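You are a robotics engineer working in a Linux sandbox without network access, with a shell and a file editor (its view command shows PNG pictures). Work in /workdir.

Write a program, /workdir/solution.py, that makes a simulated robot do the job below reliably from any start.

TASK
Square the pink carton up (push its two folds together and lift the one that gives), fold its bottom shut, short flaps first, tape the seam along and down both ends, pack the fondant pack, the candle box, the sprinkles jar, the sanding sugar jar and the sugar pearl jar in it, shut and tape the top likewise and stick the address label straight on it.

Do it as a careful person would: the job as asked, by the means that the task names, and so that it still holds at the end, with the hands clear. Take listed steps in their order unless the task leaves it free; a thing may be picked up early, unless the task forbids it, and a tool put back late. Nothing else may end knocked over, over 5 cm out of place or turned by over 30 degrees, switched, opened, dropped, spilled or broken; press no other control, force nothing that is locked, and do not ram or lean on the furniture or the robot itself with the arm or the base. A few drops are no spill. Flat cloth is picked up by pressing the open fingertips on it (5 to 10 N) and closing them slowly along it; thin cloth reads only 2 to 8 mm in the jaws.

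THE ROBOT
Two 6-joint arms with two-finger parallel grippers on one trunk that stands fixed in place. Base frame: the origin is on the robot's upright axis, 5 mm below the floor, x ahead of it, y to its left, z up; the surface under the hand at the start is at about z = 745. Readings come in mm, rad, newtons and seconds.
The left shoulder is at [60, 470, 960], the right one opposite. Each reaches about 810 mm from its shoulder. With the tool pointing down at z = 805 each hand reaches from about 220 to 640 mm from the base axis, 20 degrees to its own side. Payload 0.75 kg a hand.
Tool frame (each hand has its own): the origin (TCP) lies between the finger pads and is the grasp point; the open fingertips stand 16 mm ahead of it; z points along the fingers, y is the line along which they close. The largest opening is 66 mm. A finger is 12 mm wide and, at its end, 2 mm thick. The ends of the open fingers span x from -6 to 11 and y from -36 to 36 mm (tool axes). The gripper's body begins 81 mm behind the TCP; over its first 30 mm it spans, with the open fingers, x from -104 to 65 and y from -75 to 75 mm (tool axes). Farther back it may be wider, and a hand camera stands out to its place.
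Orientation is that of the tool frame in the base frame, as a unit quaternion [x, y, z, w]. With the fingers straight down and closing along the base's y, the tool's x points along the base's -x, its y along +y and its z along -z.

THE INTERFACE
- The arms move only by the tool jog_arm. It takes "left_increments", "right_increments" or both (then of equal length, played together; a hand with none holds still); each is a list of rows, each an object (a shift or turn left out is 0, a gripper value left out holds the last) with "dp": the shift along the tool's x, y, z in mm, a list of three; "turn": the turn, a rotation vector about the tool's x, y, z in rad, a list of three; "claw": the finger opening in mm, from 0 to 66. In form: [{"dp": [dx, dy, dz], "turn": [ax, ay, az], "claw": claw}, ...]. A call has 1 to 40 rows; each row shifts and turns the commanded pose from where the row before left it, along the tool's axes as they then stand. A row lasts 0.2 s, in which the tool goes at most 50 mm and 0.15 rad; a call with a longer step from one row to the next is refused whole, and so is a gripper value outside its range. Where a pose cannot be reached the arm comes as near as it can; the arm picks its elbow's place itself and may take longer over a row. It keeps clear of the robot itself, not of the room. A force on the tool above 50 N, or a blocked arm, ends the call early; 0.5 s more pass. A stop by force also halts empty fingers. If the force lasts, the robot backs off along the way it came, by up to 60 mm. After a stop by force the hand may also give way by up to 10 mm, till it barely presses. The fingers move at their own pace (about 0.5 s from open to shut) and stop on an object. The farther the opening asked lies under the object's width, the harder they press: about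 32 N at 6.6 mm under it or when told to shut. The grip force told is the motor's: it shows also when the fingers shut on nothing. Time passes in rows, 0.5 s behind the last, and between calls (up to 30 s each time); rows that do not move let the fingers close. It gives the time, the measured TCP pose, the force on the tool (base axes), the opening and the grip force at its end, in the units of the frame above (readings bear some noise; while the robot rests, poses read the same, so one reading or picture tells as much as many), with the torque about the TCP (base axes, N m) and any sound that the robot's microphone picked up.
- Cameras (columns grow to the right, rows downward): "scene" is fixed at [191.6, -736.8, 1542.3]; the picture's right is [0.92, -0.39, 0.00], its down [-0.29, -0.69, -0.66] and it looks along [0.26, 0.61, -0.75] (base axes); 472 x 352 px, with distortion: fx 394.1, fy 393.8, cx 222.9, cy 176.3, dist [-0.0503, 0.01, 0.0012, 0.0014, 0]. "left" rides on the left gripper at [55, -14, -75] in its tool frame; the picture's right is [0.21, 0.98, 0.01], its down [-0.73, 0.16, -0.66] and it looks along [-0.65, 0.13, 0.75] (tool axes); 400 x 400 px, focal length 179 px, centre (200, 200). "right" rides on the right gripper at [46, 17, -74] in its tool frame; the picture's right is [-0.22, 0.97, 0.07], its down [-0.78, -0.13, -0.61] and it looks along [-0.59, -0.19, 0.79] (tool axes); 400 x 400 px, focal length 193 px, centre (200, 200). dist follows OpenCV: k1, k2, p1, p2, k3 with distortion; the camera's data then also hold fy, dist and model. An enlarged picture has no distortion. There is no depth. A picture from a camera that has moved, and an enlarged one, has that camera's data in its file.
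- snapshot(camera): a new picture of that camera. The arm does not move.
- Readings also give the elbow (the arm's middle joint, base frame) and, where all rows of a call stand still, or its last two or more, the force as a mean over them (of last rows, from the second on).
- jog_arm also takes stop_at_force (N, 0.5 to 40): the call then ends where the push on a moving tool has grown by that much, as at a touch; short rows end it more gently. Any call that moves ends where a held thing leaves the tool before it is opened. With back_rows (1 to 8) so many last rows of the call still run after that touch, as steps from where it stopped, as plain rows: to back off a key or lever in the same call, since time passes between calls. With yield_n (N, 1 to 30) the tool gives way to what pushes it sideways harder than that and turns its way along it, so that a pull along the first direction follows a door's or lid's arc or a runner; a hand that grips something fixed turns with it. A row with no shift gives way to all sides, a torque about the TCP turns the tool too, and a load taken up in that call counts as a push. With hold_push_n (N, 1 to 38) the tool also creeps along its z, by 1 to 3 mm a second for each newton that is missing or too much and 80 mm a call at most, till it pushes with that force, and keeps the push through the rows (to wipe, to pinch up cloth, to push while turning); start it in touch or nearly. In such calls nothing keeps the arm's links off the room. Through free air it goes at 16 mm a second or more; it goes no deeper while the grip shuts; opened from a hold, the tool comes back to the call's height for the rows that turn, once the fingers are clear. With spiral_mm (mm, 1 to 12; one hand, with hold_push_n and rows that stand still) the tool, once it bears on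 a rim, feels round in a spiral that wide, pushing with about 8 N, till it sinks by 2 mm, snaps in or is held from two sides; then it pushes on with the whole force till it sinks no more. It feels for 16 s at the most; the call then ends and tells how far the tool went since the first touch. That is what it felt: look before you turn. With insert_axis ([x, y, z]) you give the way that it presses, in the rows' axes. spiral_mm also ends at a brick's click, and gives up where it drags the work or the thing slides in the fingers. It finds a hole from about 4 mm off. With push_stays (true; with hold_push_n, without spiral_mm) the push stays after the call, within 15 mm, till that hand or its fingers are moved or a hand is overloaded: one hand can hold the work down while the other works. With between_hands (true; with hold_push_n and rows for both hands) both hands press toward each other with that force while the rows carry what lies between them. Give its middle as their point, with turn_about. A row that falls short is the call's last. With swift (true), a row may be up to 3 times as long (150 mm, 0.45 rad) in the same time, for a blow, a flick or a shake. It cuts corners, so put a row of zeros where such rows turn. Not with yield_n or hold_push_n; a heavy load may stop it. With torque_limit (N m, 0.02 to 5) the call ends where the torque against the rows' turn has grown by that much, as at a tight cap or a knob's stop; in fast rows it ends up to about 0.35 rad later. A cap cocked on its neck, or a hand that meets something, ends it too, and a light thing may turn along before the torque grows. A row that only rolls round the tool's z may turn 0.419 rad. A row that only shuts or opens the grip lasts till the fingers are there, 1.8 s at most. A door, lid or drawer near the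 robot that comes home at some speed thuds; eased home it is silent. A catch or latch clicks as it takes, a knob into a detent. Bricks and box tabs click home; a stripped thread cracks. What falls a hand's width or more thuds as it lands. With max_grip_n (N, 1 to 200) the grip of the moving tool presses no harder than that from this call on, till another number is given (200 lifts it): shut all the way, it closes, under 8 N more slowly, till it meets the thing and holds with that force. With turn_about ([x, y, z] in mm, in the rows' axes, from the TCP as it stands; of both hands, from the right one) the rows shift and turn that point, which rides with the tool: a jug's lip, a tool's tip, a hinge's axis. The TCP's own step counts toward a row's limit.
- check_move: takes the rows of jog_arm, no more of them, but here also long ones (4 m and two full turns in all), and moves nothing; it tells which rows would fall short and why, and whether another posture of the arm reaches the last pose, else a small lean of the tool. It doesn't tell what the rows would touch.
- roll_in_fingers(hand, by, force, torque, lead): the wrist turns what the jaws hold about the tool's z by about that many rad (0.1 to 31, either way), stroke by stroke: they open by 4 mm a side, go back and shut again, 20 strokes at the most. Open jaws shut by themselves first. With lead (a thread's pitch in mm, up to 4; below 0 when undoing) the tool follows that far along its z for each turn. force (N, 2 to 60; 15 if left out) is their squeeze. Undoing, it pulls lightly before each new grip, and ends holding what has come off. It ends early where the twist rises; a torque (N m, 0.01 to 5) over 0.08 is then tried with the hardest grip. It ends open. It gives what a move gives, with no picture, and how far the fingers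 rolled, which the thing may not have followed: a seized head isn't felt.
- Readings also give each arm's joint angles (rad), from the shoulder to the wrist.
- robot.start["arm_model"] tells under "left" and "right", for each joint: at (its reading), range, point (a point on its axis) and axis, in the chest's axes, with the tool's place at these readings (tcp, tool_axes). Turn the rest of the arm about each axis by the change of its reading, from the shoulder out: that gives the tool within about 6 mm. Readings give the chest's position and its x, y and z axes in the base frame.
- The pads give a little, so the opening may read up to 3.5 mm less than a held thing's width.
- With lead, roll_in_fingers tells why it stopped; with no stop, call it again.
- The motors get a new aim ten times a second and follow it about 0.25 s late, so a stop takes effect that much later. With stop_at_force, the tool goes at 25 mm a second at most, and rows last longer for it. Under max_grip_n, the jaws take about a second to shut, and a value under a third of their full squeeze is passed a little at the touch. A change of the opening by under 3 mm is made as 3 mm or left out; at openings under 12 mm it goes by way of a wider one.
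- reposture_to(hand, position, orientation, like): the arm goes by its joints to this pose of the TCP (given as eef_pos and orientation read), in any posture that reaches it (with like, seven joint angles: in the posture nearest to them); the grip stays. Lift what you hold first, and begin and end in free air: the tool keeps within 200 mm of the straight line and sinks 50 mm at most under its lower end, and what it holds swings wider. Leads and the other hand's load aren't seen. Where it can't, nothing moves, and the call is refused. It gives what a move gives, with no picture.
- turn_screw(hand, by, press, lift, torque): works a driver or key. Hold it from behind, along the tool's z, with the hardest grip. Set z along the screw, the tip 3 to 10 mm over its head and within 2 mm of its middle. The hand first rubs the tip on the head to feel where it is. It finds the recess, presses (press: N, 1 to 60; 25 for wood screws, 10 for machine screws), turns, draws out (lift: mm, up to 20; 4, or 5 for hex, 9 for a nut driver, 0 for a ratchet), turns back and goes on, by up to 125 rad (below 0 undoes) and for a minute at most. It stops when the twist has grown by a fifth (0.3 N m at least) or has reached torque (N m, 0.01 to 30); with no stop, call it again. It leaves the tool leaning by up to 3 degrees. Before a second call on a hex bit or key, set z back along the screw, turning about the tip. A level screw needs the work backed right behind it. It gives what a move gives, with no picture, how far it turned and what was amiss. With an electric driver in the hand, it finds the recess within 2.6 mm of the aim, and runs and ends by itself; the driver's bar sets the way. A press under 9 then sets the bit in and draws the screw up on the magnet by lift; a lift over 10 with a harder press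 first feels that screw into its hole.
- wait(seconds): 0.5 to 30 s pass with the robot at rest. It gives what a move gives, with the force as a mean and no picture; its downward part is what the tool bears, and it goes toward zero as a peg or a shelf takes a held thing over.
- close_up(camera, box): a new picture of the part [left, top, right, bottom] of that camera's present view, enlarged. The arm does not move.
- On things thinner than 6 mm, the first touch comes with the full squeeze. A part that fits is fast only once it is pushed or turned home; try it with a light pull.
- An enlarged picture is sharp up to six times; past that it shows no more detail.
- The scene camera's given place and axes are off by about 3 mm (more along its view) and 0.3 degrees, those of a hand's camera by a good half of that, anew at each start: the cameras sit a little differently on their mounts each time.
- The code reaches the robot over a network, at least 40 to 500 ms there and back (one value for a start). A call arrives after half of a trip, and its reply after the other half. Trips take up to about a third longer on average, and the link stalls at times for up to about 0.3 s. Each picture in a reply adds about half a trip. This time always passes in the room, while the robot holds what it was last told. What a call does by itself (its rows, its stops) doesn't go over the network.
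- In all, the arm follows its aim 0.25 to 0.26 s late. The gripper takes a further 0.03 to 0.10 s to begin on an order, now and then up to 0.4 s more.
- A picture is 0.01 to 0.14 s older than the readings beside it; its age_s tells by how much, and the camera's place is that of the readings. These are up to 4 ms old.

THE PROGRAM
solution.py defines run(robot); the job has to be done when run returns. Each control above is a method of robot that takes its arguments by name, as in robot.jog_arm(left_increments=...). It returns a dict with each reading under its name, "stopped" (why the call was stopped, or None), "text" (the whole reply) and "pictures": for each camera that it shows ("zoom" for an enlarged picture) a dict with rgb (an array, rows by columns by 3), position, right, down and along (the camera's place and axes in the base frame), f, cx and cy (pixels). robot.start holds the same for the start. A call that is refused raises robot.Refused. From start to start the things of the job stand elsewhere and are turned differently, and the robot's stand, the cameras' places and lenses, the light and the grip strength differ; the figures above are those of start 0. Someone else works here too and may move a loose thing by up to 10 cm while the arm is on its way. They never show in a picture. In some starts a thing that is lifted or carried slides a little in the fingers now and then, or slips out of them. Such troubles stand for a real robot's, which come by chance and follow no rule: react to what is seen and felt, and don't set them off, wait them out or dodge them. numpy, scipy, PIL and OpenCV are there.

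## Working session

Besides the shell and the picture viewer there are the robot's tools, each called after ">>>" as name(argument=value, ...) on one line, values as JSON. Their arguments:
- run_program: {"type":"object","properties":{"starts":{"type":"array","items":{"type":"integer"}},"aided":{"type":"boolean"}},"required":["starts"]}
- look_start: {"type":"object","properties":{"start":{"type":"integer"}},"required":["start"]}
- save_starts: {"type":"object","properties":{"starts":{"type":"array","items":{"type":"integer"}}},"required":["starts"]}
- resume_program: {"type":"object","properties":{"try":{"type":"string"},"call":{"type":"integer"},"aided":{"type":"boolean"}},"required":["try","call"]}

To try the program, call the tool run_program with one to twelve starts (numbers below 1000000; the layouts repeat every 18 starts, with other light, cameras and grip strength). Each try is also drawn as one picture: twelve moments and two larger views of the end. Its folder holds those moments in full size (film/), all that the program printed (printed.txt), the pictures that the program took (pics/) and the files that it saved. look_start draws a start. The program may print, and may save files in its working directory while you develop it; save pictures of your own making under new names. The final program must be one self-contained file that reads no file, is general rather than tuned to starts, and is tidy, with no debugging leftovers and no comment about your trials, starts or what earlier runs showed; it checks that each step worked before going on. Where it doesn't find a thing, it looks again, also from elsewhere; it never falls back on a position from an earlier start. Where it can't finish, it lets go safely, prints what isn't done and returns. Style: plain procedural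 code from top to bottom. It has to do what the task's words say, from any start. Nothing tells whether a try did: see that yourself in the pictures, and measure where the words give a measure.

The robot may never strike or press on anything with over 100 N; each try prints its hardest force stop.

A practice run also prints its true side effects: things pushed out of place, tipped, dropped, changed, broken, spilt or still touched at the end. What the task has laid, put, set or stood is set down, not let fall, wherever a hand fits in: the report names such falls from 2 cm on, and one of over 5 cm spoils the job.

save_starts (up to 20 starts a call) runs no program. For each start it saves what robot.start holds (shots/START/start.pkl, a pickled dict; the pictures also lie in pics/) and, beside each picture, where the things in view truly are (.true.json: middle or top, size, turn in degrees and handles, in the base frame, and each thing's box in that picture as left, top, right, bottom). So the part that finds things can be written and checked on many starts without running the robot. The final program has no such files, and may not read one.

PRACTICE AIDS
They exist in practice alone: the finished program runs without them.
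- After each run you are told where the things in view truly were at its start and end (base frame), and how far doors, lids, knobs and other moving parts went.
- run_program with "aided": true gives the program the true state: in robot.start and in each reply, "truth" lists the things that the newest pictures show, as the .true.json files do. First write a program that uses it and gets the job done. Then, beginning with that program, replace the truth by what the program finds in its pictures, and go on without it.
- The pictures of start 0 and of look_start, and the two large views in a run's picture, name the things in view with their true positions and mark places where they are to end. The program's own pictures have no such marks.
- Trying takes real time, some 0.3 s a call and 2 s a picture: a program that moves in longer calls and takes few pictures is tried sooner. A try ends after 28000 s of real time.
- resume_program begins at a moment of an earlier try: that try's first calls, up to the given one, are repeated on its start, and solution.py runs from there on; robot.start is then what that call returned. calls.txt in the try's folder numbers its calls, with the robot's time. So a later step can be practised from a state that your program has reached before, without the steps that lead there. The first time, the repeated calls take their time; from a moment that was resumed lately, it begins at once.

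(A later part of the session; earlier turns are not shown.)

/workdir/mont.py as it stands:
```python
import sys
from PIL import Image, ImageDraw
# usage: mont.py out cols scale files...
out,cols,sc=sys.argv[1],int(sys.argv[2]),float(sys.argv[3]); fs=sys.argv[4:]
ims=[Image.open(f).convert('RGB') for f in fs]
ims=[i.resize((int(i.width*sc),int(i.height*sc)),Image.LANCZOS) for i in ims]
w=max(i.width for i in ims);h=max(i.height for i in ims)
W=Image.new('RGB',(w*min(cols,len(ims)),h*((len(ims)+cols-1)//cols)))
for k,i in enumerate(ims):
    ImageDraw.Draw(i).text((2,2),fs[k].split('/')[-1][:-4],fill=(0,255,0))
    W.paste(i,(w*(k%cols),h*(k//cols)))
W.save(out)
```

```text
truly, at the start (base frame, mm): pink carton middle [523.0, -225.0, 737.0], turned -85.0 degrees; fondant pack middle [323.0, 158.0, 751.0], turned 14.0 degrees; pink carton inside top [478.0, -229.0, 813.0], turned -85.0 degrees; candle box middle [331.0, -73.0, 748.0], turned 103.0 degrees; sprinkles jar middle [430.0, -16.0, 772.0], turned -144.0 degrees; sanding sugar jar middle [472.0, 183.0, 772.0], turned 99.0 degrees; sugar pearl jar middle [385.0, 69.0, 772.0], turned -135.0 degrees; address label middle [540.0, 48.0, 810.0], turned -82.0 degrees; pink carton back bottom flap middle [446.0, -382.0, 746.0], turned to 0.0 degrees (shut 90.0, open 0.0); pink carton front bottom flap middle [434.0, -233.0, 737.0], turned to 0.0 degrees (shut 90.0, open 0.0); pink carton left bottom flap middle [435.0, -197.0, 743.0], turned to 0.0 degrees (shut 90.0, open 0.0); pink carton back wall middle [535.0, -375.0, 746.0], turned to 178.0 degrees (shut 90.0, open 0.0); label feeder middle [566.0, 52.0, 772.0], turned -82.0 degrees; pink carton left wall middle [520.0, -190.0, 743.0], turned to 2.0 degrees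 (shut 90.0, open 0.0); pink carton back top flap middle [623.0, -368.0, 746.0], turned to 0.0 degrees (shut 90.0, open 0.0); pink carton front top flap middle [611.0, -218.0, 737.0], turned to 0.0 degrees (shut 90.0, open 0.0)
truly, at the end (base frame, mm): pink carton middle [409.0, -304.0, 787.0], turned 165.0 degrees; fondant pack middle [429.0, -243.0, 755.0], turned -104.0 degrees; pink carton inside top [429.0, -230.0, 743.0], turned 165.0 degrees; candle box middle [430.0, -242.0, 784.0], turned 75.0 degrees; sprinkles jar middle [481.0, -281.0, 779.0], turned 155.0 degrees; sanding sugar jar middle [324.0, 257.0, 756.0], turned -160.0 degrees; sugar pearl jar middle [402.0, 215.0, 772.0], turned -118.0 degrees; address label middle [540.0, 48.0, 810.0], turned -82.0 degrees; pink carton front top flap middle [401.0, -332.0, 862.0], turned to -49.8 degrees (shut 90.0, open 0.0); pink carton right top flap middle [294.0, -193.0, 859.0], turned to -48.0 degrees (shut 90.0, open 0.0); pink carton right wall middle [322.0, -201.0, 787.0], turned to 90.9 degrees (shut 90.0, open 0.0); pink carton right bottom flap middle [358.0, -211.0, 740.0], turned to 89.8 degrees (shut 90.0, open 0.0); pink carton front bottom flap middle [419.0, -267.0, 737.0], turned to 90.1 degrees (shut 90.0, open 0.0); pink carton left top flap middle [564.0, -266.0, 861.0], turned to -45.5 degrees (shut 90.0, open 0.0); pink carton back top flap middle [459.0, -125.0, 859.0], turned to -56.1 degrees (shut 90.0, open 0.0); pink carton back wall middle [451.0, -156.0, 787.0], turned to 89.1 degrees (shut 90.0, open 0.0)
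truly, parts that move: pink carton back bottom flap turns from 90 (shut) to 0 (open) degrees: 0 at the start, -2.2 to 90.3 on the way, 90.2 at the end; pink carton front bottom flap turns from 90 (shut) to 0 (open) degrees: 0 at the start, -1.4 to 90.3 on the way, 90.1 at the end; pink carton left bottom flap turns from 90 (shut) to 0 (open) degrees: 0 at the start, 0 to 107.7 on the way, 89.8 at the end; pink carton back wall turns from 90 (shut) to 0 (open) degrees: 178 at the start, 45 to 178 on the way, 89.1 at the end; pink carton left wall turns from 90 (shut) to 0 (open) degrees: 2 at the start, 2 to 135 on the way, 90.9 at the end; pink carton back top flap turns from 90 (shut) to 0 (open) degrees: 0 at the start, -111 to 2.9 on the way, -56.1 at the end; pink carton front top flap turns from 90 (shut) to 0 (open) degrees: 0 at the start, -99.5 to 10.6 on the way, -49.8 at the end; pink carton left top flap turns from 90 (shut) to 0 (open) degrees: 0 at the start, -92.1 to 0.4 on the way, -45.5 at the end
Stopped: the left arm does not reach [322. 167. 983.]. Not done: packing the goods, folding its top, taping its top, sticking the label on.

start 104: the program ran to its end; ended at 1360 s after 701 calls; force stops 0; side effects: none; picture: runs/149_start104/film.png
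truly, at the start (base frame, mm): fondant pack middle [280.0, 221.0, 746.0], turned -92.0 degrees; pink carton inside top [429.0, -98.0, 809.0], turned -79.0 degrees; candle box middle [330.0, 49.0, 742.0], turned -164.0 degrees; sprinkles jar middle [558.0, 77.0, 764.0], turned 86.0 degrees; sanding sugar jar middle [363.0, 173.0, 764.0], turned -157.0 degrees; sugar pearl jar middle [389.0, 277.0, 764.0], turned -97.0 degrees; address label middle [533.0, 176.0, 806.0], turned -84.0 degrees; pink carton left bottom flap middle [383.0, -71.0, 739.0], turned to 0.0 degrees (shut 90.0, open 0.0); pink carton front bottom flap middle [385.0, -106.0, 732.0], turned to 0.0 degrees (shut 90.0, open 0.0); pink carton left wall middle [466.0, -56.0, 739.0], turned to 2.0 degrees (shut 90.0, open 0.0); pink carton back bottom flap middle [413.0, -254.0, 742.0], turned to 0.0 degrees (shut 90.0, open 0.0); pink carton back wall middle [500.0, -237.0, 742.0], turned to 178.0 degrees (shut 90.0, open 0.0); pink carton left top flap middle [550.0, -40.0, 739.0], turned to 0.0 degrees (shut 90.0, open 0.0); pink carton front top flap middle [560.0, -74.0, 732.0], turned to 0.0 degrees (shut 90.0, open 0.0); label feeder middle [558.0, 179.0, 768.0], turned -84.0 degrees; pink carton back top flap middle [588.0, -221.0, 742.0], turned to 0.0 degrees (shut 90.0, open 0.0)
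truly, at the end (base frame, mm): pink carton middle [397.0, -245.0, 783.0], turned 163.0 degrees; address label middle [430.0, -160.0, 836.0], turned -106.0 degrees; pink carton front top flap middle [408.0, -209.0, 834.0], turned to 90.2 degrees (shut 90.0, open 0.0); pink carton right top flap middle [349.0, -149.0, 830.0], turned to 90.0 degrees (shut 90.0, open 0.0); pink carton back top flap middle [429.0, -135.0, 834.0], turned to 90.3 degrees (shut 90.0, open 0.0); label feeder middle [558.0, 179.0, 768.0], turned -84.0 degrees; pink carton back wall middle [441.0, -98.0, 783.0], turned to 90.9 degrees (shut 90.0, open 0.0); pink carton right wall middle [312.0, -138.0, 783.0], turned to 89.1 degrees (shut 90.0, open 0.0); pink carton left top flap middle [489.0, -194.0, 830.0], turned to 90.0 degrees (shut 90.0, open 0.0); pink carton left wall middle [526.0, -205.0, 783.0], turned to 89.1 degrees (shut 90.0, open 0.0); blue tape gun middle [524.0, -525.0, 760.0], turned 8.0 degrees
truly, parts that move: pink carton left bottom flap turns from 90 (shut) to 0 (open) degrees: 0 at the start, -0.2 to 105.6 on the way, 89.7 at the end; pink carton front bottom flap turns from 90 (shut) to 0 (open) degrees: 0 at the start, -1.4 to 90.3 on the way, 90 at the end; pink carton left wall turns from 90 (shut) to 0 (open) degrees: 2 at the start, 2 to 135 on the way, 89.1 at the end; pink carton back bottom flap turns from 90 (shut) to 0 (open) degrees: 0 at the start, -2 to 90.3 on the way, 90 at the end; pink carton back wall turns from 90 (shut) to 0 (open) degrees: 178 at the start, 45 to 178 on the way, 90.9 at the end; pink carton left top flap turns from 90 (shut) to 0 (open) degrees: 0 at the start, -90.8 to 108.2 on the way, 90 at the end; pink carton front top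 flap turns from 90 (shut) to 0 (open) degrees: 0 at the start, -99.4 to 90.3 on the way, 90.2 at the end; pink carton back top flap turns from 90 (shut) to 0 (open) degrees: 0 at the start, -108.1 to 90.3 on the way, 90.3 at the end
The carton is packed, taped and labelled.

start 105: the program ran to its end; ended at 1203 s after 695 calls; force stops 0; side effects: none; picture: runs/149_start105/film.png
truly, at the start (base frame, mm): fondant pack middle [389.0, 227.0, 749.0], turned 123.0 degrees; pink carton inside top [442.0, -212.0, 811.0], turned -107.0 degrees; candle box middle [366.0, 110.0, 744.0], turned 145.0 degrees; sprinkles jar middle [599.0, 181.0, 768.0], turned -33.0 degrees; sanding sugar jar middle [572.0, -87.0, 768.0], turned 169.0 degrees; sugar pearl jar middle [514.0, -97.0, 768.0], turned -19.0 degrees; address label middle [595.0, 52.0, 807.0], turned -94.0 degrees; pink carton left bottom flap middle [413.0, -166.0, 741.0], turned to 0.0 degrees (shut 90.0, open 0.0); pink carton front bottom flap middle [400.0, -199.0, 734.0], turned to 0.0 degrees (shut 90.0, open 0.0); pink carton left wall middle [495.0, -191.0, 741.0], turned to 2.0 degrees (shut 90.0, open 0.0); pink carton back bottom flap middle [356.0, -342.0, 743.0], turned to 0.0 degrees (shut 90.0, open 0.0); pink carton back wall middle [441.0, -368.0, 743.0], turned to 178.0 degrees (shut 90.0, open 0.0); pink carton left top flap middle [576.0, -216.0, 741.0], turned to 0.0 degrees (shut 90.0, open 0.0); pink carton front top flap middle [570.0, -250.0, 734.0], turned to 0.0 degrees (shut 90.0, open 0.0); pink carton back top flap middle [526.0, -394.0, 743.0], turned to 0.0 degrees (shut 90.0, open 0.0)
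truly, at the end (base frame, mm): pink carton middle [401.0, -241.0, 785.0], turned 164.0 degrees; address label middle [430.0, -156.0, 837.0], turned -105.0 degrees; pink carton front top flap middle [411.0, -204.0, 835.0], turned to 90.2 degrees (shut 90.0, open 0.0); pink carton right top flap middle [351.0, -148.0, 831.0], turned to 90.0 degrees (shut 90.0, open 0.0); pink carton back top flap middle [434.0, -130.0, 835.0], turned to 90.3 degrees (shut 90.0, open 0.0); pink carton back wall middle [444.0, -93.0, 785.0], turned to 89.5 degrees (shut 90.0, open 0.0); pink carton right wall middle [315.0, -137.0, 785.0], turned to 90.5 degrees (shut 90.0, open 0.0); pink carton left top flap middle [494.0, -187.0, 831.0], turned to 90.0 degrees (shut 90.0, open 0.0); label feeder middle [621.0, 50.0, 770.0], turned -94.0 degrees; pink carton left wall middle [530.0, -197.0, 785.0], turned to 90.5 degrees (shut 90.0, open 0.0); blue tape gun middle [475.0, -619.0, 761.0], turned 21.0 degrees
truly, parts that move: pink carton left bottom flap turns from 90 (shut) to 0 (open) degrees: 0 at the start, -0.6 to 105.4 on the way, 89.7 at the end; pink carton front bottom flap turns from 90 (shut) to 0 (open) degrees: 0 at the start, -1.4 to 90.3 on the way, 90 at the end; pink carton left wall turns from 90 (shut) to 0 (open) degrees: 2 at the start, 2 to 135 on the way, 90.5 at the end; pink carton back bottom flap turns from 90 (shut) to 0 (open) degrees: 0 at the start, -2.3 to 90.3 on the way, 90 at the end; pink carton back wall turns from 90 (shut) to 0 (open) degrees: 178 at the start, 45 to 178 on the way, 89.5 at the end; pink carton left top flap turns from 90 (shut) to 0 (open) degrees: 0 at the start, -92.9 to 105.5 on the way, 90 at the end; pink carton front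 top flap turns from 90 (shut) to 0 (open) degrees: 0 at the start, -102.2 to 90.3 on the way, 90.2 at the end; pink carton back top flap turns from 90 (shut) to 0 (open) degrees: 0 at the start, -109.7 to 90.3 on the way, 90.3 at the end
The carton is packed, taped and labelled.

start 106: the program ran to its end; ended at 1227 s after 749 calls; force stops 0; side effects: none; picture: runs/149_start106/film.png
truly, at the start (base frame, mm): fondant pack middle [431.0, 40.0, 764.0], turned -167.0 degrees; pink carton inside top [367.0, -191.0, 826.0], turned -95.0 degrees; candle box middle [553.0, 25.0, 759.0], turned 20.0 degrees; sprinkles jar middle [324.0, 0.0, 781.0], turned 46.0 degrees; sanding sugar jar middle [340.0, 153.0, 781.0], turned -125.0 degrees; sugar pearl jar middle [424.0, 273.0, 781.0], turned -120.0 degrees; address label middle [548.0, 162.0, 822.0], turned -95.0 degrees; pink carton left bottom flap middle [330.0, -152.0, 755.0], turned to 0.0 degrees (shut 90.0, open 0.0); pink carton front bottom flap middle [323.0, -187.0, 749.0], turned to 0.0 degrees (shut 90.0, open 0.0); pink carton left wall middle [414.0, -160.0, 755.0], turned to 2.0 degrees (shut 90.0, open 0.0); pink carton back bottom flap middle [309.0, -336.0, 758.0], turned to 0.0 degrees (shut 90.0, open 0.0); pink carton left top flap middle [499.0, -167.0, 755.0], turned to 0.0 degrees (shut 90.0, open 0.0); pink carton back wall middle [398.0, -344.0, 758.0], turned to 178.0 degrees (shut 90.0, open 0.0); pink carton front top flap middle [500.0, -203.0, 749.0], turned to 0.0 degrees (shut 90.0, open 0.0); pink carton back top flap middle [486.0, -352.0, 758.0], turned to 0.0 degrees (shut 90.0, open 0.0); label feeder middle [574.0, 160.0, 785.0], turned -95.0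 degrees
truly, at the end (base frame, mm): pink carton middle [399.0, -242.0, 799.0], turned 163.0 degrees; address label middle [425.0, -169.0, 852.0], turned -106.0 degrees; pink carton front top flap middle [410.0, -206.0, 850.0], turned to 90.2 degrees (shut 90.0, open 0.0); pink carton right top flap middle [350.0, -147.0, 846.0], turned to 90.0 degrees (shut 90.0, open 0.0); pink carton back top flap middle [432.0, -132.0, 850.0], turned to 90.3 degrees (shut 90.0, open 0.0); pink carton back wall middle [443.0, -95.0, 799.0], turned to 90.5 degrees (shut 90.0, open 0.0); pink carton right wall middle [314.0, -136.0, 799.0], turned to 89.5 degrees (shut 90.0, open 0.0); label feeder middle [574.0, 160.0, 785.0], turned -95.0 degrees; pink carton left top flap middle [491.0, -190.0, 846.0], turned to 90.0 degrees (shut 90.0, open 0.0); pink carton right bottom flap middle [350.0, -147.0, 753.0], turned to 89.7 degrees (shut 90.0, open 0.0); pink carton left wall middle [528.0, -201.0, 799.0], turned to 89.5 degrees (shut 90.0, open 0.0)
truly, parts that move: pink carton left bottom flap turns from 90 (shut) to 0 (open) degrees: 0 at the start, -1.1 to 106.5 on the way, 89.7 at the end; pink carton front bottom flap turns from 90 (shut) to 0 (open) degrees: 0 at the start, -1.4 to 90.3 on the way, 90 at the end; pink carton left wall turns from 90 (shut) to 0 (open) degrees: 2 at the start, 2 to 135 on the way, 89.5 at the end; pink carton back bottom flap turns from 90 (shut) to 0 (open) degrees: 0 at the start, -2.4 to 90.3 on the way, 90 at the end; pink carton left top flap turns from 90 (shut) to 0 (open) degrees: 0 at the start, -93.2 to 108.2 on the way, 90 at the end; pink carton back wall turns from 90 (shut) to 0 (open) degrees: 178 at the start, 45 to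 178 on the way, 90.5 at the end; pink carton front top flap turns from 90 (shut) to 0 (open) degrees: 0 at the start, -102.8 to 90.3 on the way, 90.2 at the end; pink carton back top flap turns from 90 (shut) to 0 (open) degrees: 0 at the start, -109.3 to 90.3 on the way, 90.3 at the end
The carton is packed, taped and labelled.

start 107: the program ran to its end; ended at 1218 s after 743 calls; force stops 0; side effects: none; picture: runs/149_start107/film.png
truly, at the start (base frame, mm): pink carton middle [375.0, -167.0, 735.0], turned -69.0 degrees; fondant pack middle [277.0, 55.0, 749.0], turned -88.0 degrees; pink carton inside top [333.0, -182.0, 812.0], turned -69.0 degrees; candle box middle [285.0, 232.0, 746.0], turned 36.0 degrees; sprinkles jar middle [388.0, 297.0, 767.0], turned -170.0 degrees; sanding sugar jar middle [401.0, 43.0, 767.0], turned 103.0 degrees; sugar pearl jar middle [505.0, 5.0, 767.0], turned -114.0 degrees; address label middle [545.0, 165.0, 808.0], turned -98.0 degrees; label feeder middle [570.0, 161.0, 771.0], turned -98.0 degrees; pink carton left bottom flap middle [283.0, -164.0, 742.0], turned to 0.0 degrees (shut 90.0, open 0.0); pink carton left wall middle [363.0, -134.0, 742.0], turned to 2.0 degrees (shut 90.0, open 0.0); pink carton front bottom flap middle [292.0, -198.0, 735.0], turned to 0.0 degrees (shut 90.0, open 0.0); pink carton left top flap middle [442.0, -104.0, 742.0], turned to 0.0 degrees (shut 90.0, open 0.0); pink carton front top flap middle [458.0, -135.0, 735.0], turned to 0.0 degrees (shut 90.0, open 0.0); pink carton back bottom flap middle [345.0, -338.0, 744.0], turned to 0.0 degrees (shut 90.0, open 0.0); pink carton back wall middle [428.0, -307.0, 744.0], turned to 178.0 degrees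 (shut 90.0, open 0.0)
truly, at the end (base frame, mm): pink carton middle [401.0, -242.0, 786.0], turned 165.0 degrees; address label middle [436.0, -151.0, 838.0], turned -104.0 degrees; pink carton front top flap middle [410.0, -205.0, 836.0], turned to 90.2 degrees (shut 90.0, open 0.0); pink carton right top flap middle [351.0, -152.0, 832.0], turned to 90.0 degrees (shut 90.0, open 0.0); pink carton back top flap middle [436.0, -132.0, 836.0], turned to 90.3 degrees (shut 90.0, open 0.0); pink carton back wall middle [446.0, -96.0, 786.0], turned to 87.6 degrees (shut 90.0, open 0.0); label feeder middle [570.0, 161.0, 771.0], turned -98.0 degrees; pink carton right wall middle [315.0, -140.0, 786.0], turned to 92.4 degrees (shut 90.0, open 0.0); pink carton left top flap middle [495.0, -186.0, 832.0], turned to 90.0 degrees (shut 90.0, open 0.0); blue tape gun middle [479.0, -561.0, 762.0], turned -17.0 degrees; pink carton left wall middle [531.0, -197.0, 786.0], turned to 92.4 degrees (shut 90.0, open 0.0)
truly, parts that move: pink carton left bottom flap turns from 90 (shut) to 0 (open) degrees: 0 at the start, -0.8 to 105.1 on the way, 89.7 at the end; pink carton left wall turns from 90 (shut) to 0 (open) degrees: 2 at the start, 2 to 135 on the way, 92.4 at the end; pink carton front bottom flap turns from 90 (shut) to 0 (open) degrees: 0 at the start, -1 to 90.3 on the way, 90 at the end; pink carton left top flap turns from 90 (shut) to 0 (open) degrees: 0 at the start, -95 to 108.3 on the way, 90 at the end; pink carton front top flap turns from 90 (shut) to 0 (open) degrees: 0 at the start, -98.5 to 90.3 on the way, 90.2 at the end; pink carton back bottom flap turns from 90 (shut) to 0 (open) degrees: 0 at the start, -1.4 to 90.3 on the way, 90 at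 the end; pink carton back wall turns from 90 (shut) to 0 (open) degrees: 178 at the start, 45 to 178 on the way, 87.6 at the end; pink carton right bottom flap turns from 90 (shut) to 0 (open) degrees: -0 at the start, -0 to 160.7 on the way, 89.7 at the end
The carton is packed, taped and labelled.

start 108: the program ran to its end; ended at 1255 s after 699 calls; force stops 0; side effects: none; picture: runs/149_start108/film.png
truly, at the start (base frame, mm): fondant pack middle [335.0, 125.0, 762.0], turned 91.0 degrees; pink carton inside top [444.0, -167.0, 823.0], turned -100.0 degrees; candle box middle [331.0, 8.0, 757.0], turned -79.0 degrees; sprinkles jar middle [350.0, 213.0, 781.0], turned 161.0 degrees; sanding sugar jar middle [493.0, 210.0, 781.0], turned -149.0 degrees; sugar pearl jar middle [492.0, -29.0, 781.0], turned 38.0 degrees; address label middle [577.0, 89.0, 820.0], turned -91.0 degrees; pink carton left bottom flap middle [411.0, -125.0, 753.0], turned to 0.0 degrees (shut 90.0, open 0.0); pink carton front bottom flap middle [401.0, -159.0, 747.0], turned to 0.0 degrees (shut 90.0, open 0.0); pink carton back bottom flap middle [374.0, -307.0, 756.0], turned to 0.0 degrees (shut 90.0, open 0.0); pink carton left wall middle [494.0, -140.0, 753.0], turned to 2.0 degrees (shut 90.0, open 0.0); pink carton back wall middle [462.0, -322.0, 756.0], turned to 178.0 degrees (shut 90.0, open 0.0); pink carton left top flap middle [578.0, -155.0, 753.0], turned to 0.0 degrees (shut 90.0, open 0.0); pink carton front top flap middle [576.0, -190.0, 747.0], turned to 0.0 degrees (shut 90.0, open 0.0); pink carton back top flap middle [549.0, -338.0, 756.0], turned to 0.0 degrees (shut 90.0, open 0.0); label feeder middle [603.0, 88.0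, 782.0], turned -91.0 degrees
truly, at the end (base frame, mm): pink carton middle [410.0, -238.0, 797.0], turned 163.0 degrees; address label middle [441.0, -156.0, 850.0], turned -107.0 degrees; pink carton front top flap middle [421.0, -202.0, 848.0], turned to 90.2 degrees (shut 90.0, open 0.0); pink carton right top flap middle [360.0, -142.0, 844.0], turned to 90.0 degrees (shut 90.0, open 0.0); pink carton back top flap middle [440.0, -127.0, 848.0], turned to 90.3 degrees (shut 90.0, open 0.0); pink carton back wall middle [451.0, -90.0, 797.0], turned to 91.3 degrees (shut 90.0, open 0.0); pink carton right wall middle [323.0, -132.0, 797.0], turned to 88.7 degrees (shut 90.0, open 0.0); pink carton left top flap middle [501.0, -186.0, 844.0], turned to 90.0 degrees (shut 90.0, open 0.0); label feeder middle [603.0, 88.0, 782.0], turned -92.0 degrees; pink carton left wall middle [537.0, -196.0, 797.0], turned to 88.7 degrees (shut 90.0, open 0.0); blue tape gun middle [495.0, -596.0, 774.0], turned 42.0 degrees
truly, parts that move: pink carton left bottom flap turns from 90 (shut) to 0 (open) degrees: 0 at the start, -0.5 to 108.7 on the way, 89.7 at the end; pink carton front bottom flap turns from 90 (shut) to 0 (open) degrees: 0 at the start, -1 to 90.4 on the way, 90 at the end; pink carton back bottom flap turns from 90 (shut) to 0 (open) degrees: 0 at the start, -5.2 to 90.3 on the way, 90 at the end; pink carton left wall turns from 90 (shut) to 0 (open) degrees: 2 at the start, 2 to 135 on the way, 88.7 at the end; pink carton back wall turns from 90 (shut) to 0 (open) degrees: 178 at the start, 45 to 178 on the way, 91.3 at the end; pink carton left top flap turns from 90 (shut) to 0 (open) degrees: 0 at the start, -90 to 104.8 on the way, 90 at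 the end; pink carton front top flap turns from 90 (shut) to 0 (open) degrees: 0 at the start, -99.4 to 90.3 on the way, 90.2 at the end; pink carton back top flap turns from 90 (shut) to 0 (open) degrees: 0 at the start, -112.6 to 90.3 on the way, 90.3 at the end
The carton is packed, taped and labelled.

start 109: the program ran to its end; ended at 1062 s after 635 calls; force stops 3, the hardest at 74 N; side effects: none; picture: runs/149_start109/film.png
truly, at the start (base frame, mm): fondant pack middle [353.0, 140.0, 750.0], turned -71.0 degrees; pink carton inside top [387.0, -186.0, 812.0], turned -88.0 degrees; candle box middle [511.0, 8.0, 747.0], turned 154.0 degrees; sprinkles jar middle [305.0, -38.0, 768.0], turned 50.0 degrees; sanding sugar jar middle [304.0, 281.0, 768.0], turned -28.0 degrees; sugar pearl jar middle [390.0, 57.0, 768.0], turned 79.0 degrees; address label middle [454.0, 171.0, 809.0], turned -67.0 degrees; pink carton left wall middle [430.0, -150.0, 742.0], turned to 2.0 degrees (shut 90.0, open 0.0); pink carton left bottom flap middle [345.0, -153.0, 742.0], turned to 0.0 degrees (shut 90.0, open 0.0); pink carton front bottom flap middle [343.0, -188.0, 736.0], turned to 0.0 degrees (shut 90.0, open 0.0); pink carton back wall middle [437.0, -335.0, 745.0], turned to 178.0 degrees (shut 90.0, open 0.0); pink carton back bottom flap middle [348.0, -338.0, 745.0], turned to 0.0 degrees (shut 90.0, open 0.0); pink carton left top flap middle [515.0, -146.0, 742.0], turned to 0.0 degrees (shut 90.0, open 0.0); pink carton front top flap middle [520.0, -181.0, 736.0], turned to 0.0 degrees (shut 90.0, open 0.0); pink carton back top flap middle [526.0, -331.0, 745.0], turned to 0.0 degrees (shut 90.0, open 0.0); leaflet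 middle [738.0, -177.0, 866.0], turned -92.0 degrees
truly, at the end (base frame, mm): pink carton middle [398.0, -299.0, 786.0], turned 165.0 degrees; fondant pack middle [392.0, 173.0, 750.0], turned -74.0 degrees; pink carton inside top [418.0, -225.0, 742.0], turned 165.0 degrees; candle box middle [511.0, 8.0, 747.0], turned 154.0 degrees; sprinkles jar middle [349.0, 340.0, 768.0], turned 171.0 degrees; sanding sugar jar middle [304.0, 281.0, 768.0], turned -28.0 degrees; sugar pearl jar middle [252.0, 340.0, 768.0], turned 141.0 degrees; address label middle [493.0, 155.0, 809.0], turned -87.0 degrees; pink carton front top flap middle [390.0, -327.0, 861.0], turned to -50.1 degrees (shut 90.0, open 0.0); pink carton right top flap middle [283.0, -188.0, 858.0], turned to -49.3 degrees (shut 90.0, open 0.0); pink carton right wall middle [310.0, -196.0, 786.0], turned to 90.5 degrees (shut 90.0, open 0.0); label feeder middle [495.0, 180.0, 771.0], turned -65.0 degrees; pink carton front bottom flap middle [408.0, -262.0, 736.0], turned to 90.2 degrees (shut 90.0, open 0.0); pink carton right bottom flap middle [347.0, -206.0, 739.0], turned to 89.9 degrees (shut 90.0, open 0.0); pink carton left top flap middle [553.0, -261.0, 859.0], turned to -46.4 degrees (shut 90.0, open 0.0); pink carton back top flap middle [447.0, -120.0, 859.0], turned to -55.2 degrees (shut 90.0, open 0.0)
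truly, parts that move: pink carton left wall turns from 90 (shut) to 0 (open) degrees: 2 at the start, 2 to 135 on the way, 90.5 at the end; pink carton left bottom flap turns from 90 (shut) to 0 (open) degrees: 0 at the start, -1.5 to 105 on the way, 89.9 at the end; pink carton front bottom flap turns from 90 (shut) to 0 (open) degrees: 0 at the start, -1.4 to 90.3 on the way, 90.2 at the end; pink carton back wall turns from 90 (shut) to 0 (open) degrees: 178 at the start, 45 to 178 on the way, 89.5 at the end; pink carton back bottom flap turns from 90 (shut) to 0 (open) degrees: 0 at the start, 0 to 90.3 on the way, 90.2 at the end; pink carton left top flap turns from 90 (shut) to 0 (open) degrees: 0 at the start, -94.1 to 0 on the way, -46.4 at the end; pink carton front top flap turns from 90 (shut) to 0 (open) degrees: 0 at the start, -100.6 to 6.4 on the way, -50.1 at the end; pink carton back top flap turns from 90 (shut) to 0 (open) degrees: 0 at the start, -109.8 to 1.7 on the way, -55.2 at the end
Stopped: a hand was stopped in row 4 (left hand): the force on the tool passed its limit at 50 N (the readings are from after the stop); the commanded pose is now the measured one. Not done: packing the goods, folding its top, taping its top, sticking the label on.

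start 110: the program ran to its end; ended at 2018 s after 997 calls; force stops 0; side effects: none; picture: runs/149_start110/film.png
truly, at the start (base frame, mm): fondant pack middle [385.0, 251.0, 756.0], turned -107.0 degrees; pink carton inside top [309.0, -130.0, 818.0], turned -96.0 degrees; candle box middle [335.0, 92.0, 752.0], turned -175.0 degrees; sprinkles jar middle [454.0, 344.0, 773.0], turned 17.0 degrees; sanding sugar jar middle [473.0, 228.0, 773.0], turned 97.0 degrees; sugar pearl jar middle [448.0, 120.0, 773.0], turned -7.0 degrees; address label middle [573.0, 160.0, 815.0], turned -107.0 degrees; pink carton left bottom flap middle [272.0, -91.0, 748.0], turned to 0.0 degrees (shut 90.0, open 0.0); label feeder middle [598.0, 152.0, 777.0], turned -107.0 degrees; pink carton front bottom flap middle [265.0, -126.0, 741.0], turned to 0.0 degrees (shut 90.0, open 0.0); pink carton left wall middle [357.0, -100.0, 748.0], turned to 2.0 degrees (shut 90.0, open 0.0); pink carton left top flap middle [442.0, -108.0, 748.0], turned to 0.0 degrees (shut 90.0, open 0.0); pink carton back bottom flap middle [250.0, -275.0, 751.0], turned to 0.0 degrees (shut 90.0, open 0.0); pink carton front top flap middle [442.0, -143.0, 741.0], turned to 0.0 degrees (shut 90.0, open 0.0); pink carton back wall middle [339.0, -284.0, 751.0], turned to 178.0 degrees (shut 90.0, open 0.0); pink carton right bottom flap middle [251.0, -310.0, 744.0], turned to -0.0 degrees (shut 90.0, open 0.0)
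truly, at the end (base frame, mm): pink carton middle [393.0, -250.0, 792.0], turned 158.0 degrees; address label middle [437.0, -177.0, 845.0], turned -110.0 degrees; pink carton front top flap middle [408.0, -214.0, 843.0], turned to 90.2 degrees (shut 90.0, open 0.0); pink carton right top flap middle [354.0, -151.0, 839.0], turned to 90.0 degrees (shut 90.0, open 0.0); pink carton back top flap middle [436.0, -143.0, 843.0], turned to 90.3 degrees (shut 90.0, open 0.0); pink carton left top flap middle [490.0, -206.0, 839.0], turned to 90.0 degrees (shut 90.0, open 0.0); pink carton right wall middle [318.0, -136.0, 792.0], turned to 89.7 degrees (shut 90.0, open 0.0); pink carton back wall middle [451.0, -107.0, 792.0], turned to 90.3 degrees (shut 90.0, open 0.0); label feeder middle [598.0, 152.0, 777.0], turned -107.0 degrees; blue tape gun middle [477.0, -521.0, 769.0], turned -39.0 degrees; pink carton left wall middle [526.0, -221.0, 792.0], turned to 89.7 degrees (shut 90.0, open 0.0)
truly, parts that move: pink carton left bottom flap turns from 90 (shut) to 0 (open) degrees: 0 at the start, -0.8 to 105 on the way, 89.7 at the end; pink carton front bottom flap turns from 90 (shut) to 0 (open) degrees: 0 at the start, -1.5 to 90.4 on the way, 90 at the end; pink carton left wall turns from 90 (shut) to 0 (open) degrees: 2 at the start, 2 to 135 on the way, 89.7 at the end; pink carton left top flap turns from 90 (shut) to 0 (open) degrees: 0 at the start, -95.2 to 107.8 on the way, 90 at the end; pink carton back bottom flap turns from 90 (shut) to 0 (open) degrees: 0 at the start, -1.4 to 90.3 on the way, 90 at the end; pink carton front top flap turns from 90 (shut) to 0 (open) degrees: 0 at the start, -98.5 to 90.3 on the way, 90.2 at the end; pink carton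 back wall turns from 90 (shut) to 0 (open) degrees: 178 at the start, 45 to 178 on the way, 90.3 at the end; pink carton right bottom flap turns from 90 (shut) to 0 (open) degrees: -0 at the start, -0.1 to 159.1 on the way, 89.7 at the end
The carton is packed, taped and labelled.

start 111: the program ran to its end; ended at 244 s after 151 calls; force stops 0; side effects: none; picture: runs/149_start111/film.png
truly, at the start (base frame, mm): pink carton middle [387.0, -174.0, 737.0], turned -60.0 degrees; fondant pack middle [299.0, 43.0, 752.0], turned 70.0 degrees; pink carton inside top [348.0, -196.0, 814.0], turned -60.0 degrees; candle box middle [336.0, 198.0, 748.0], turned -94.0 degrees; sprinkles jar middle [394.0, 181.0, 772.0], turned 176.0 degrees; sanding sugar jar middle [403.0, 18.0, 772.0], turned 20.0 degrees; sugar pearl jar middle [532.0, -29.0, 772.0], turned 3.0 degrees; address label middle [538.0, 110.0, 811.0], turned -71.0 degrees; pink carton left bottom flap middle [296.0, -186.0, 744.0], turned to 0.0 degrees (shut 90.0, open 0.0); pink carton left wall middle [369.0, -143.0, 744.0], turned to 2.0 degrees (shut 90.0, open 0.0); label feeder middle [562.0, 119.0, 773.0], turned -71.0 degrees; pink carton front bottom flap middle [310.0, -218.0, 737.0], turned to 0.0 degrees (shut 90.0, open 0.0); pink carton left top flap middle [443.0, -101.0, 744.0], turned to 0.0 degrees (shut 90.0, open 0.0); pink carton front top flap middle [464.0, -129.0, 737.0], turned to 0.0 degrees (shut 90.0, open 0.0); pink carton back bottom flap middle [385.0, -348.0, 747.0], turned to 0.0 degrees (shut 90.0, open 0.0); pink carton back wall middle [462.0, -304.0, 747.0], turned to 178.0 degrees (shut 90.0, open 0.0)
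truly, at the end (base frame, mm): pink carton middle [447.0, -187.0, 862.0], turned -77.0 degrees; fondant pack middle [421.0, 271.0, 752.0], turned -149.0 degrees; pink carton inside top [522.0, -170.0, 907.0], turned -77.0 degrees; candle box middle [336.0, 198.0, 748.0], turned -94.0 degrees; sprinkles jar middle [394.0, 181.0, 772.0], turned 176.0 degrees; sanding sugar jar middle [252.0, 194.0, 772.0], turned 51.0 degrees; sugar pearl jar middle [532.0, -29.0, 772.0], turned 3.0 degrees; address label middle [538.0, 110.0, 811.0], turned -71.0 degrees; pink carton front bottom flap middle [448.0, -187.0, 951.0], turned to 1.1 degrees (shut 90.0, open 0.0); pink carton left bottom flap middle [498.0, -89.0, 947.0], turned to 0.0 degrees (shut 90.0, open 0.0); pink carton right bottom flap middle [547.0, -307.0, 947.0], turned to 0.0 degrees (shut 90.0, open 0.0); pink carton left wall middle [498.0, -89.0, 862.0], turned to 68.1 degrees (shut 90.0, open 0.0); pink carton right wall middle [548.0, -307.0, 862.0], turned to 68.1 degrees (shut 90.0, open 0.0); label feeder middle [562.0, 119.0, 773.0], turned -71.0 degrees; pink carton left top flap middle [498.0, -88.0, 777.0], turned to -1.3 degrees (shut 90.0, open 0.0); pink carton front top flap middle [448.0, -187.0, 773.0], turned to 1.5 degrees (shut 90.0, open 0.0)
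truly, parts that move: pink carton left bottom flap turns from 90 (shut) to 0 (open) degrees: 0 at the start, 0 to 0 on the way, 0 at the end; pink carton left wall turns from 90 (shut) to 0 (open) degrees: 2 at the start, 2 to 108.9 on the way, 68.1 at the end; pink carton front bottom flap turns from 90 (shut) to 0 (open) degrees: 0 at the start, 0 to 1.1 on the way, 1.1 at the end; pink carton left top flap turns from 90 (shut) to 0 (open) degrees: 0 at the start, -1.3 to 0 on the way, -1.3 at the end; pink carton front top flap turns from 90 (shut) to 0 (open) degrees: 0 at the start, 0 to 2.4 on the way, 1.5 at the end; pink carton back bottom flap turns from 90 (shut) to 0 (open) degrees: 0 at the start, -5.6 to 0.4 on the way, -0.7 at the end; pink carton back wall turns from 90 (shut) to 0 (open) degrees: 178 at the start, 45 to 178 on the way, 111.9 at the end; pink carton right bottom flap turns from 90 (shut) to 0 (open) degrees: -0 at the start, -0 to -0 on the way, 0 at the end
Stopped: the carton does not stand as it should. Not done: standing it on end, folding its bottom, taping its bottom, turning it over, opening its top, packing the goods, folding its top, taping its top, sticking the label on.
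```

View /workdir/runs/149_start100/film.png

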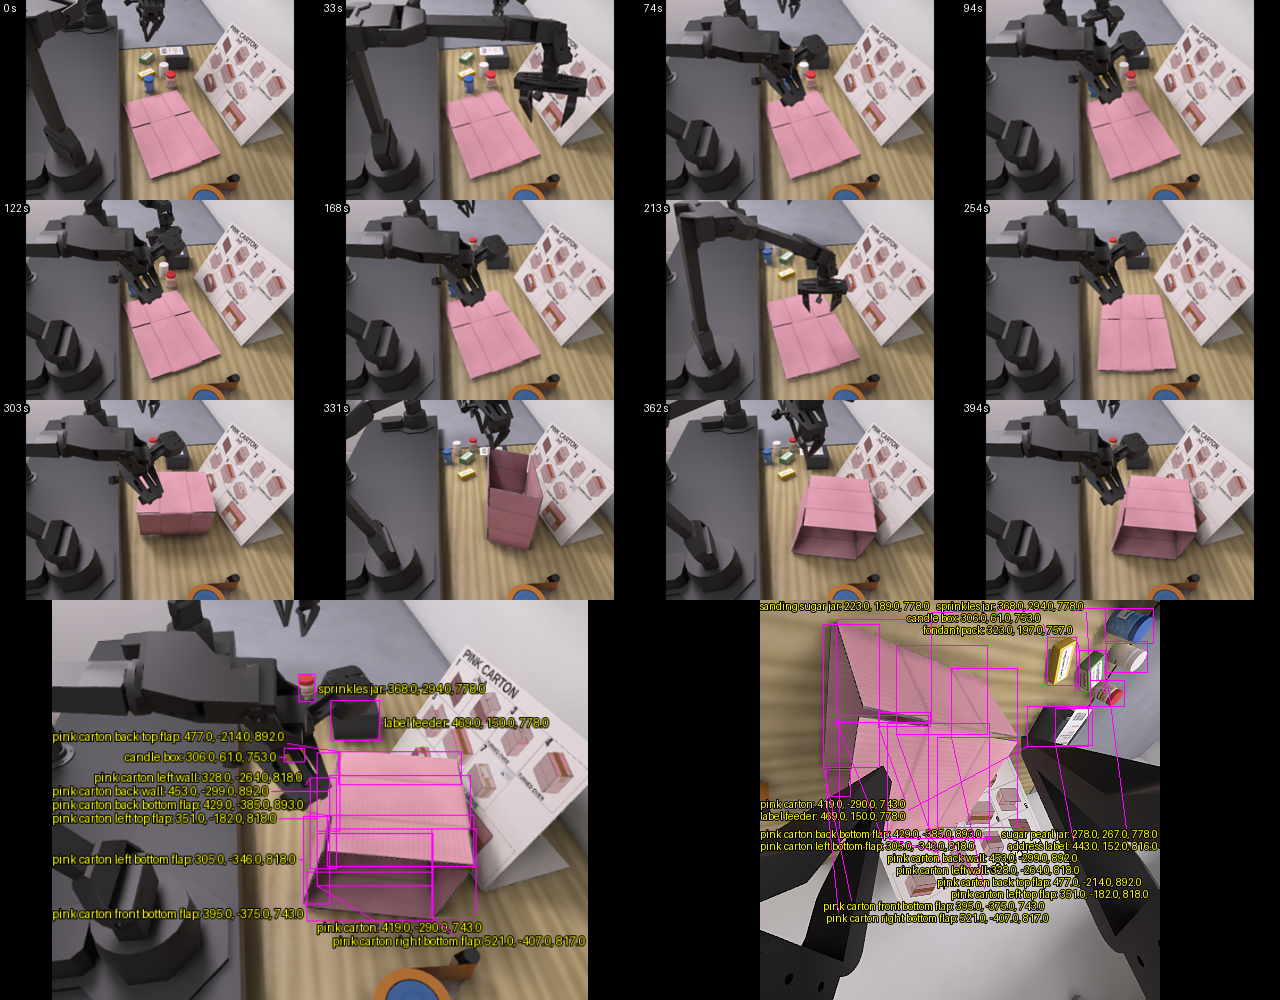

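View /workdir/runs/149_start111/film.png

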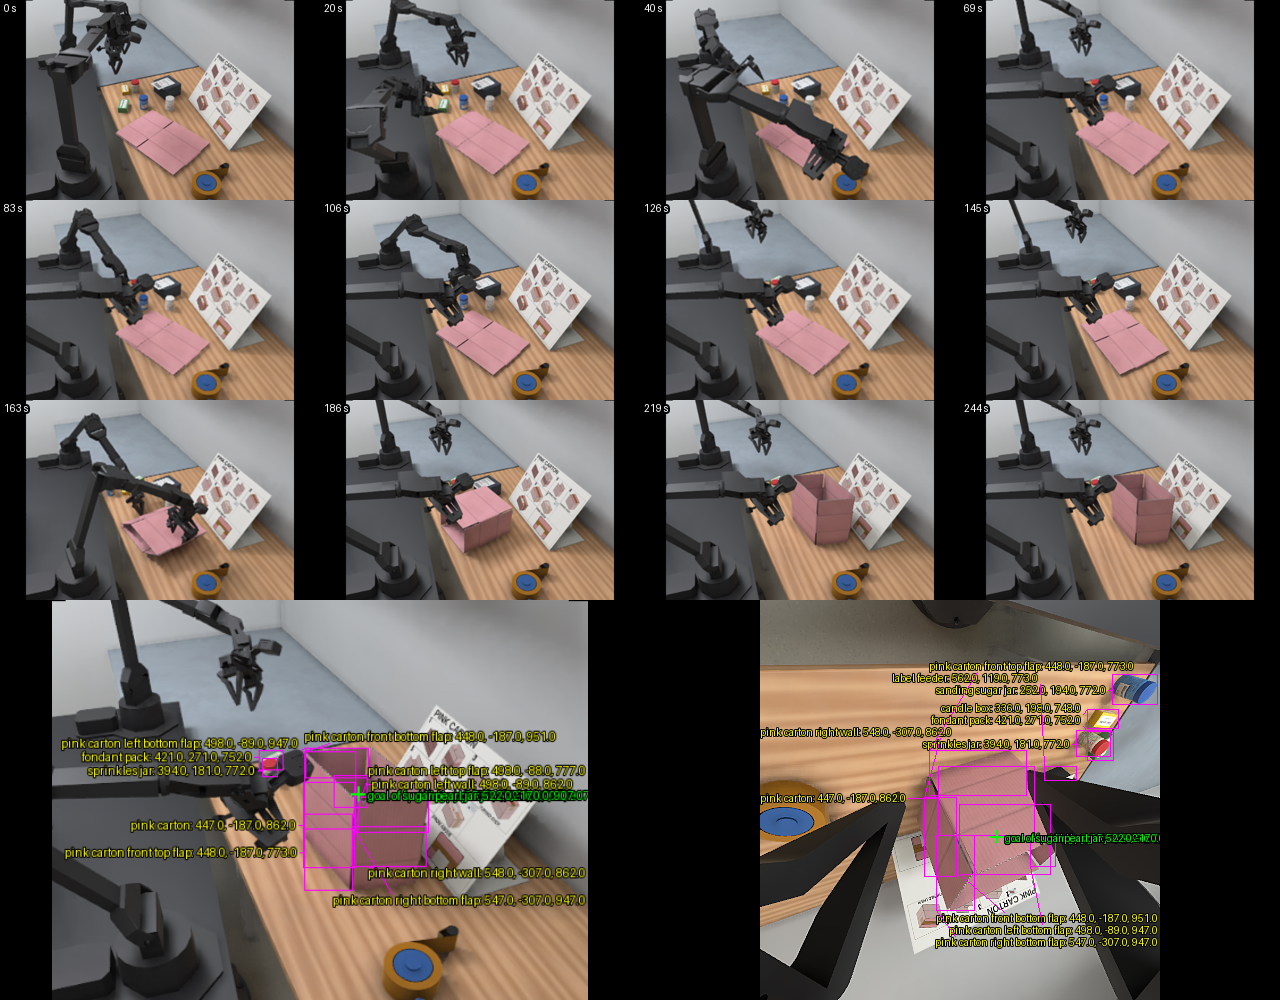

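```bash
cd /workdir; cp solution.py tmp/sol149.py; ls runs/149_start100 runs/149_start100/film; ls runs/149_start100/pics | grep png | tail -32 | tr '\n' ' '; tail -45 runs/149_start111/calls.txt | cut -c1-200
```

```text
runs/149_start100:
calls.txt
film
film.png
pics
printed.txt
solution.py

runs/149_start100/film:
00_0s.png
01_33s.png
02_74s.png
03_94s.png
04_122s.png
05_168s.png
06_213s.png
07_254s.png
08_303s.png
09_331s.png
10_362s.png
11_394s.png
156_right.png 157_scene.png 164_left.png 165_right.png 166_scene.png 167_left.png 168_right.png 169_scene.png 192_left.png 193_right.png 194_scene.png 195_left.png 196_right.png 197_scene.png 206_left.png 207_right.png 208_scene.png 210_left.png 211_right.png 212_scene.png 218_left.png 219_right.png 220_scene.png 229_left.png 230_right.png 231_scene.png 239_left.png 240_right.png 241_scene.png 250_left.png 251_right.png 252_scene.png 107 186.0 s snapshot
108 186.2 s snapshot
109 192.1 s jog_arm
110 195.0 s jog_arm
111 201.1 s jog_arm
112 203.3 s jog_arm
113 207.0 s jog_arm
114 208.8 s jog_arm
115 209.0 s snapshot
116 209.2 s snapshot
117 209.5 s snapshot
118 210.9 s reposture_to
119 211.8 s reposture_to
120 213.3 s jog_arm
121 214.7 s jog_arm
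122 216.4 s jog_arm
123 217.3 s reposture_to
124 218.2 s jog_arm
125 218.4 s snapshot
126 218.6 s snapshot
127 218.9 s snapshot
128 221.6 s jog_arm
129 221.8 s snapshot
130 222.1 s snapshot
131 222.3 s snapshot
132 223.7 s reposture_to
133 224.6 s reposture_to
134 226.1 s jog_arm
135 227.5 s jog_arm
136 229.8 s jog_arm
137 230.7 s jog_arm
138 230.9 s snapshot
139 231.1 s snapshot
140 231.4 s snapshot
141 234.1 s jog_arm
142 234.2 s snapshot
143 234.5 s snapshot
144 234.7 s snapshot
145 236.1 s reposture_to
146 237.0 s reposture_to
147 238.5 s jog_arm
148 239.9 s jog_arm
149 242.4 s jog_arm
150 243.3 s reposture_to
151 244.2 s jog_arm
```

```bash
cd /workdir; ls runs/149_start100/pics | grep png | tail -48 | head -16| tr '\n' ' '; echo; ls runs/149_start111/pics | grep png | tail -27 | tr '\n' ' '; cd runs/149_start100/pics; python3 /workdir/mont.py /workdir/tmp/a.png 4 0.8 $(ls *right.png *scene.png | sort | tail -26 | head -16); sed -n 86,114p /workdir/runs/149_start111/calls.txt | tr '\n' ';'
```

```text
102_scene.png 117_left.png 118_scene.png 130_left.png 131_right.png 132_scene.png 140_left.png 141_right.png 142_scene.png 143_left.png 144_right.png 145_scene.png 152_left.png 153_right.png 154_scene.png 155_left.png 
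097_left.png 099_right.png 100_scene.png 101_left.png 102_right.png 103_scene.png 126_left.png 127_right.png 128_scene.png 129_left.png 130_right.png 131_scene.png 139_left.png 140_right.png 141_scene.png 149_left.png 150_right.png 151_scene.png 153_left.png 154_right.png 155_scene.png 162_left.png 163_right.png 164_scene.png 166_left.png 167_right.png 168_scene.png 86 151.4 s jog_arm;87 152.5 s jog_arm;88 153.6 s jog_arm;89 154.6 s jog_arm;90 155.9 s jog_arm;91 157.0 s jog_arm;92 158.5 s jog_arm;93 160.0 s jog_arm;94 161.4 s jog_arm;95 162.9 s jog_arm;96 167.4 s jog_arm;97 168.5 s jog_arm;98 172.4 s jog_arm;99 175.3 s jog_arm;100 177.9 s wait;101 182.4 s jog_arm;102 184.7 s jog_arm;103 184.8 s snapshot;104 185.1 s snapshot;105 185.4 s snapshot;106 185.7 s snapshot;107 186.0 s snapshot;108 186.2 s snapshot;109 192.1 s jog_arm;110 195.0 s jog_arm;111 201.1 s jog_arm;112 203.3 s jog_arm;113 207.0 s jog_arm;114 208.8 s jog_arm;
```

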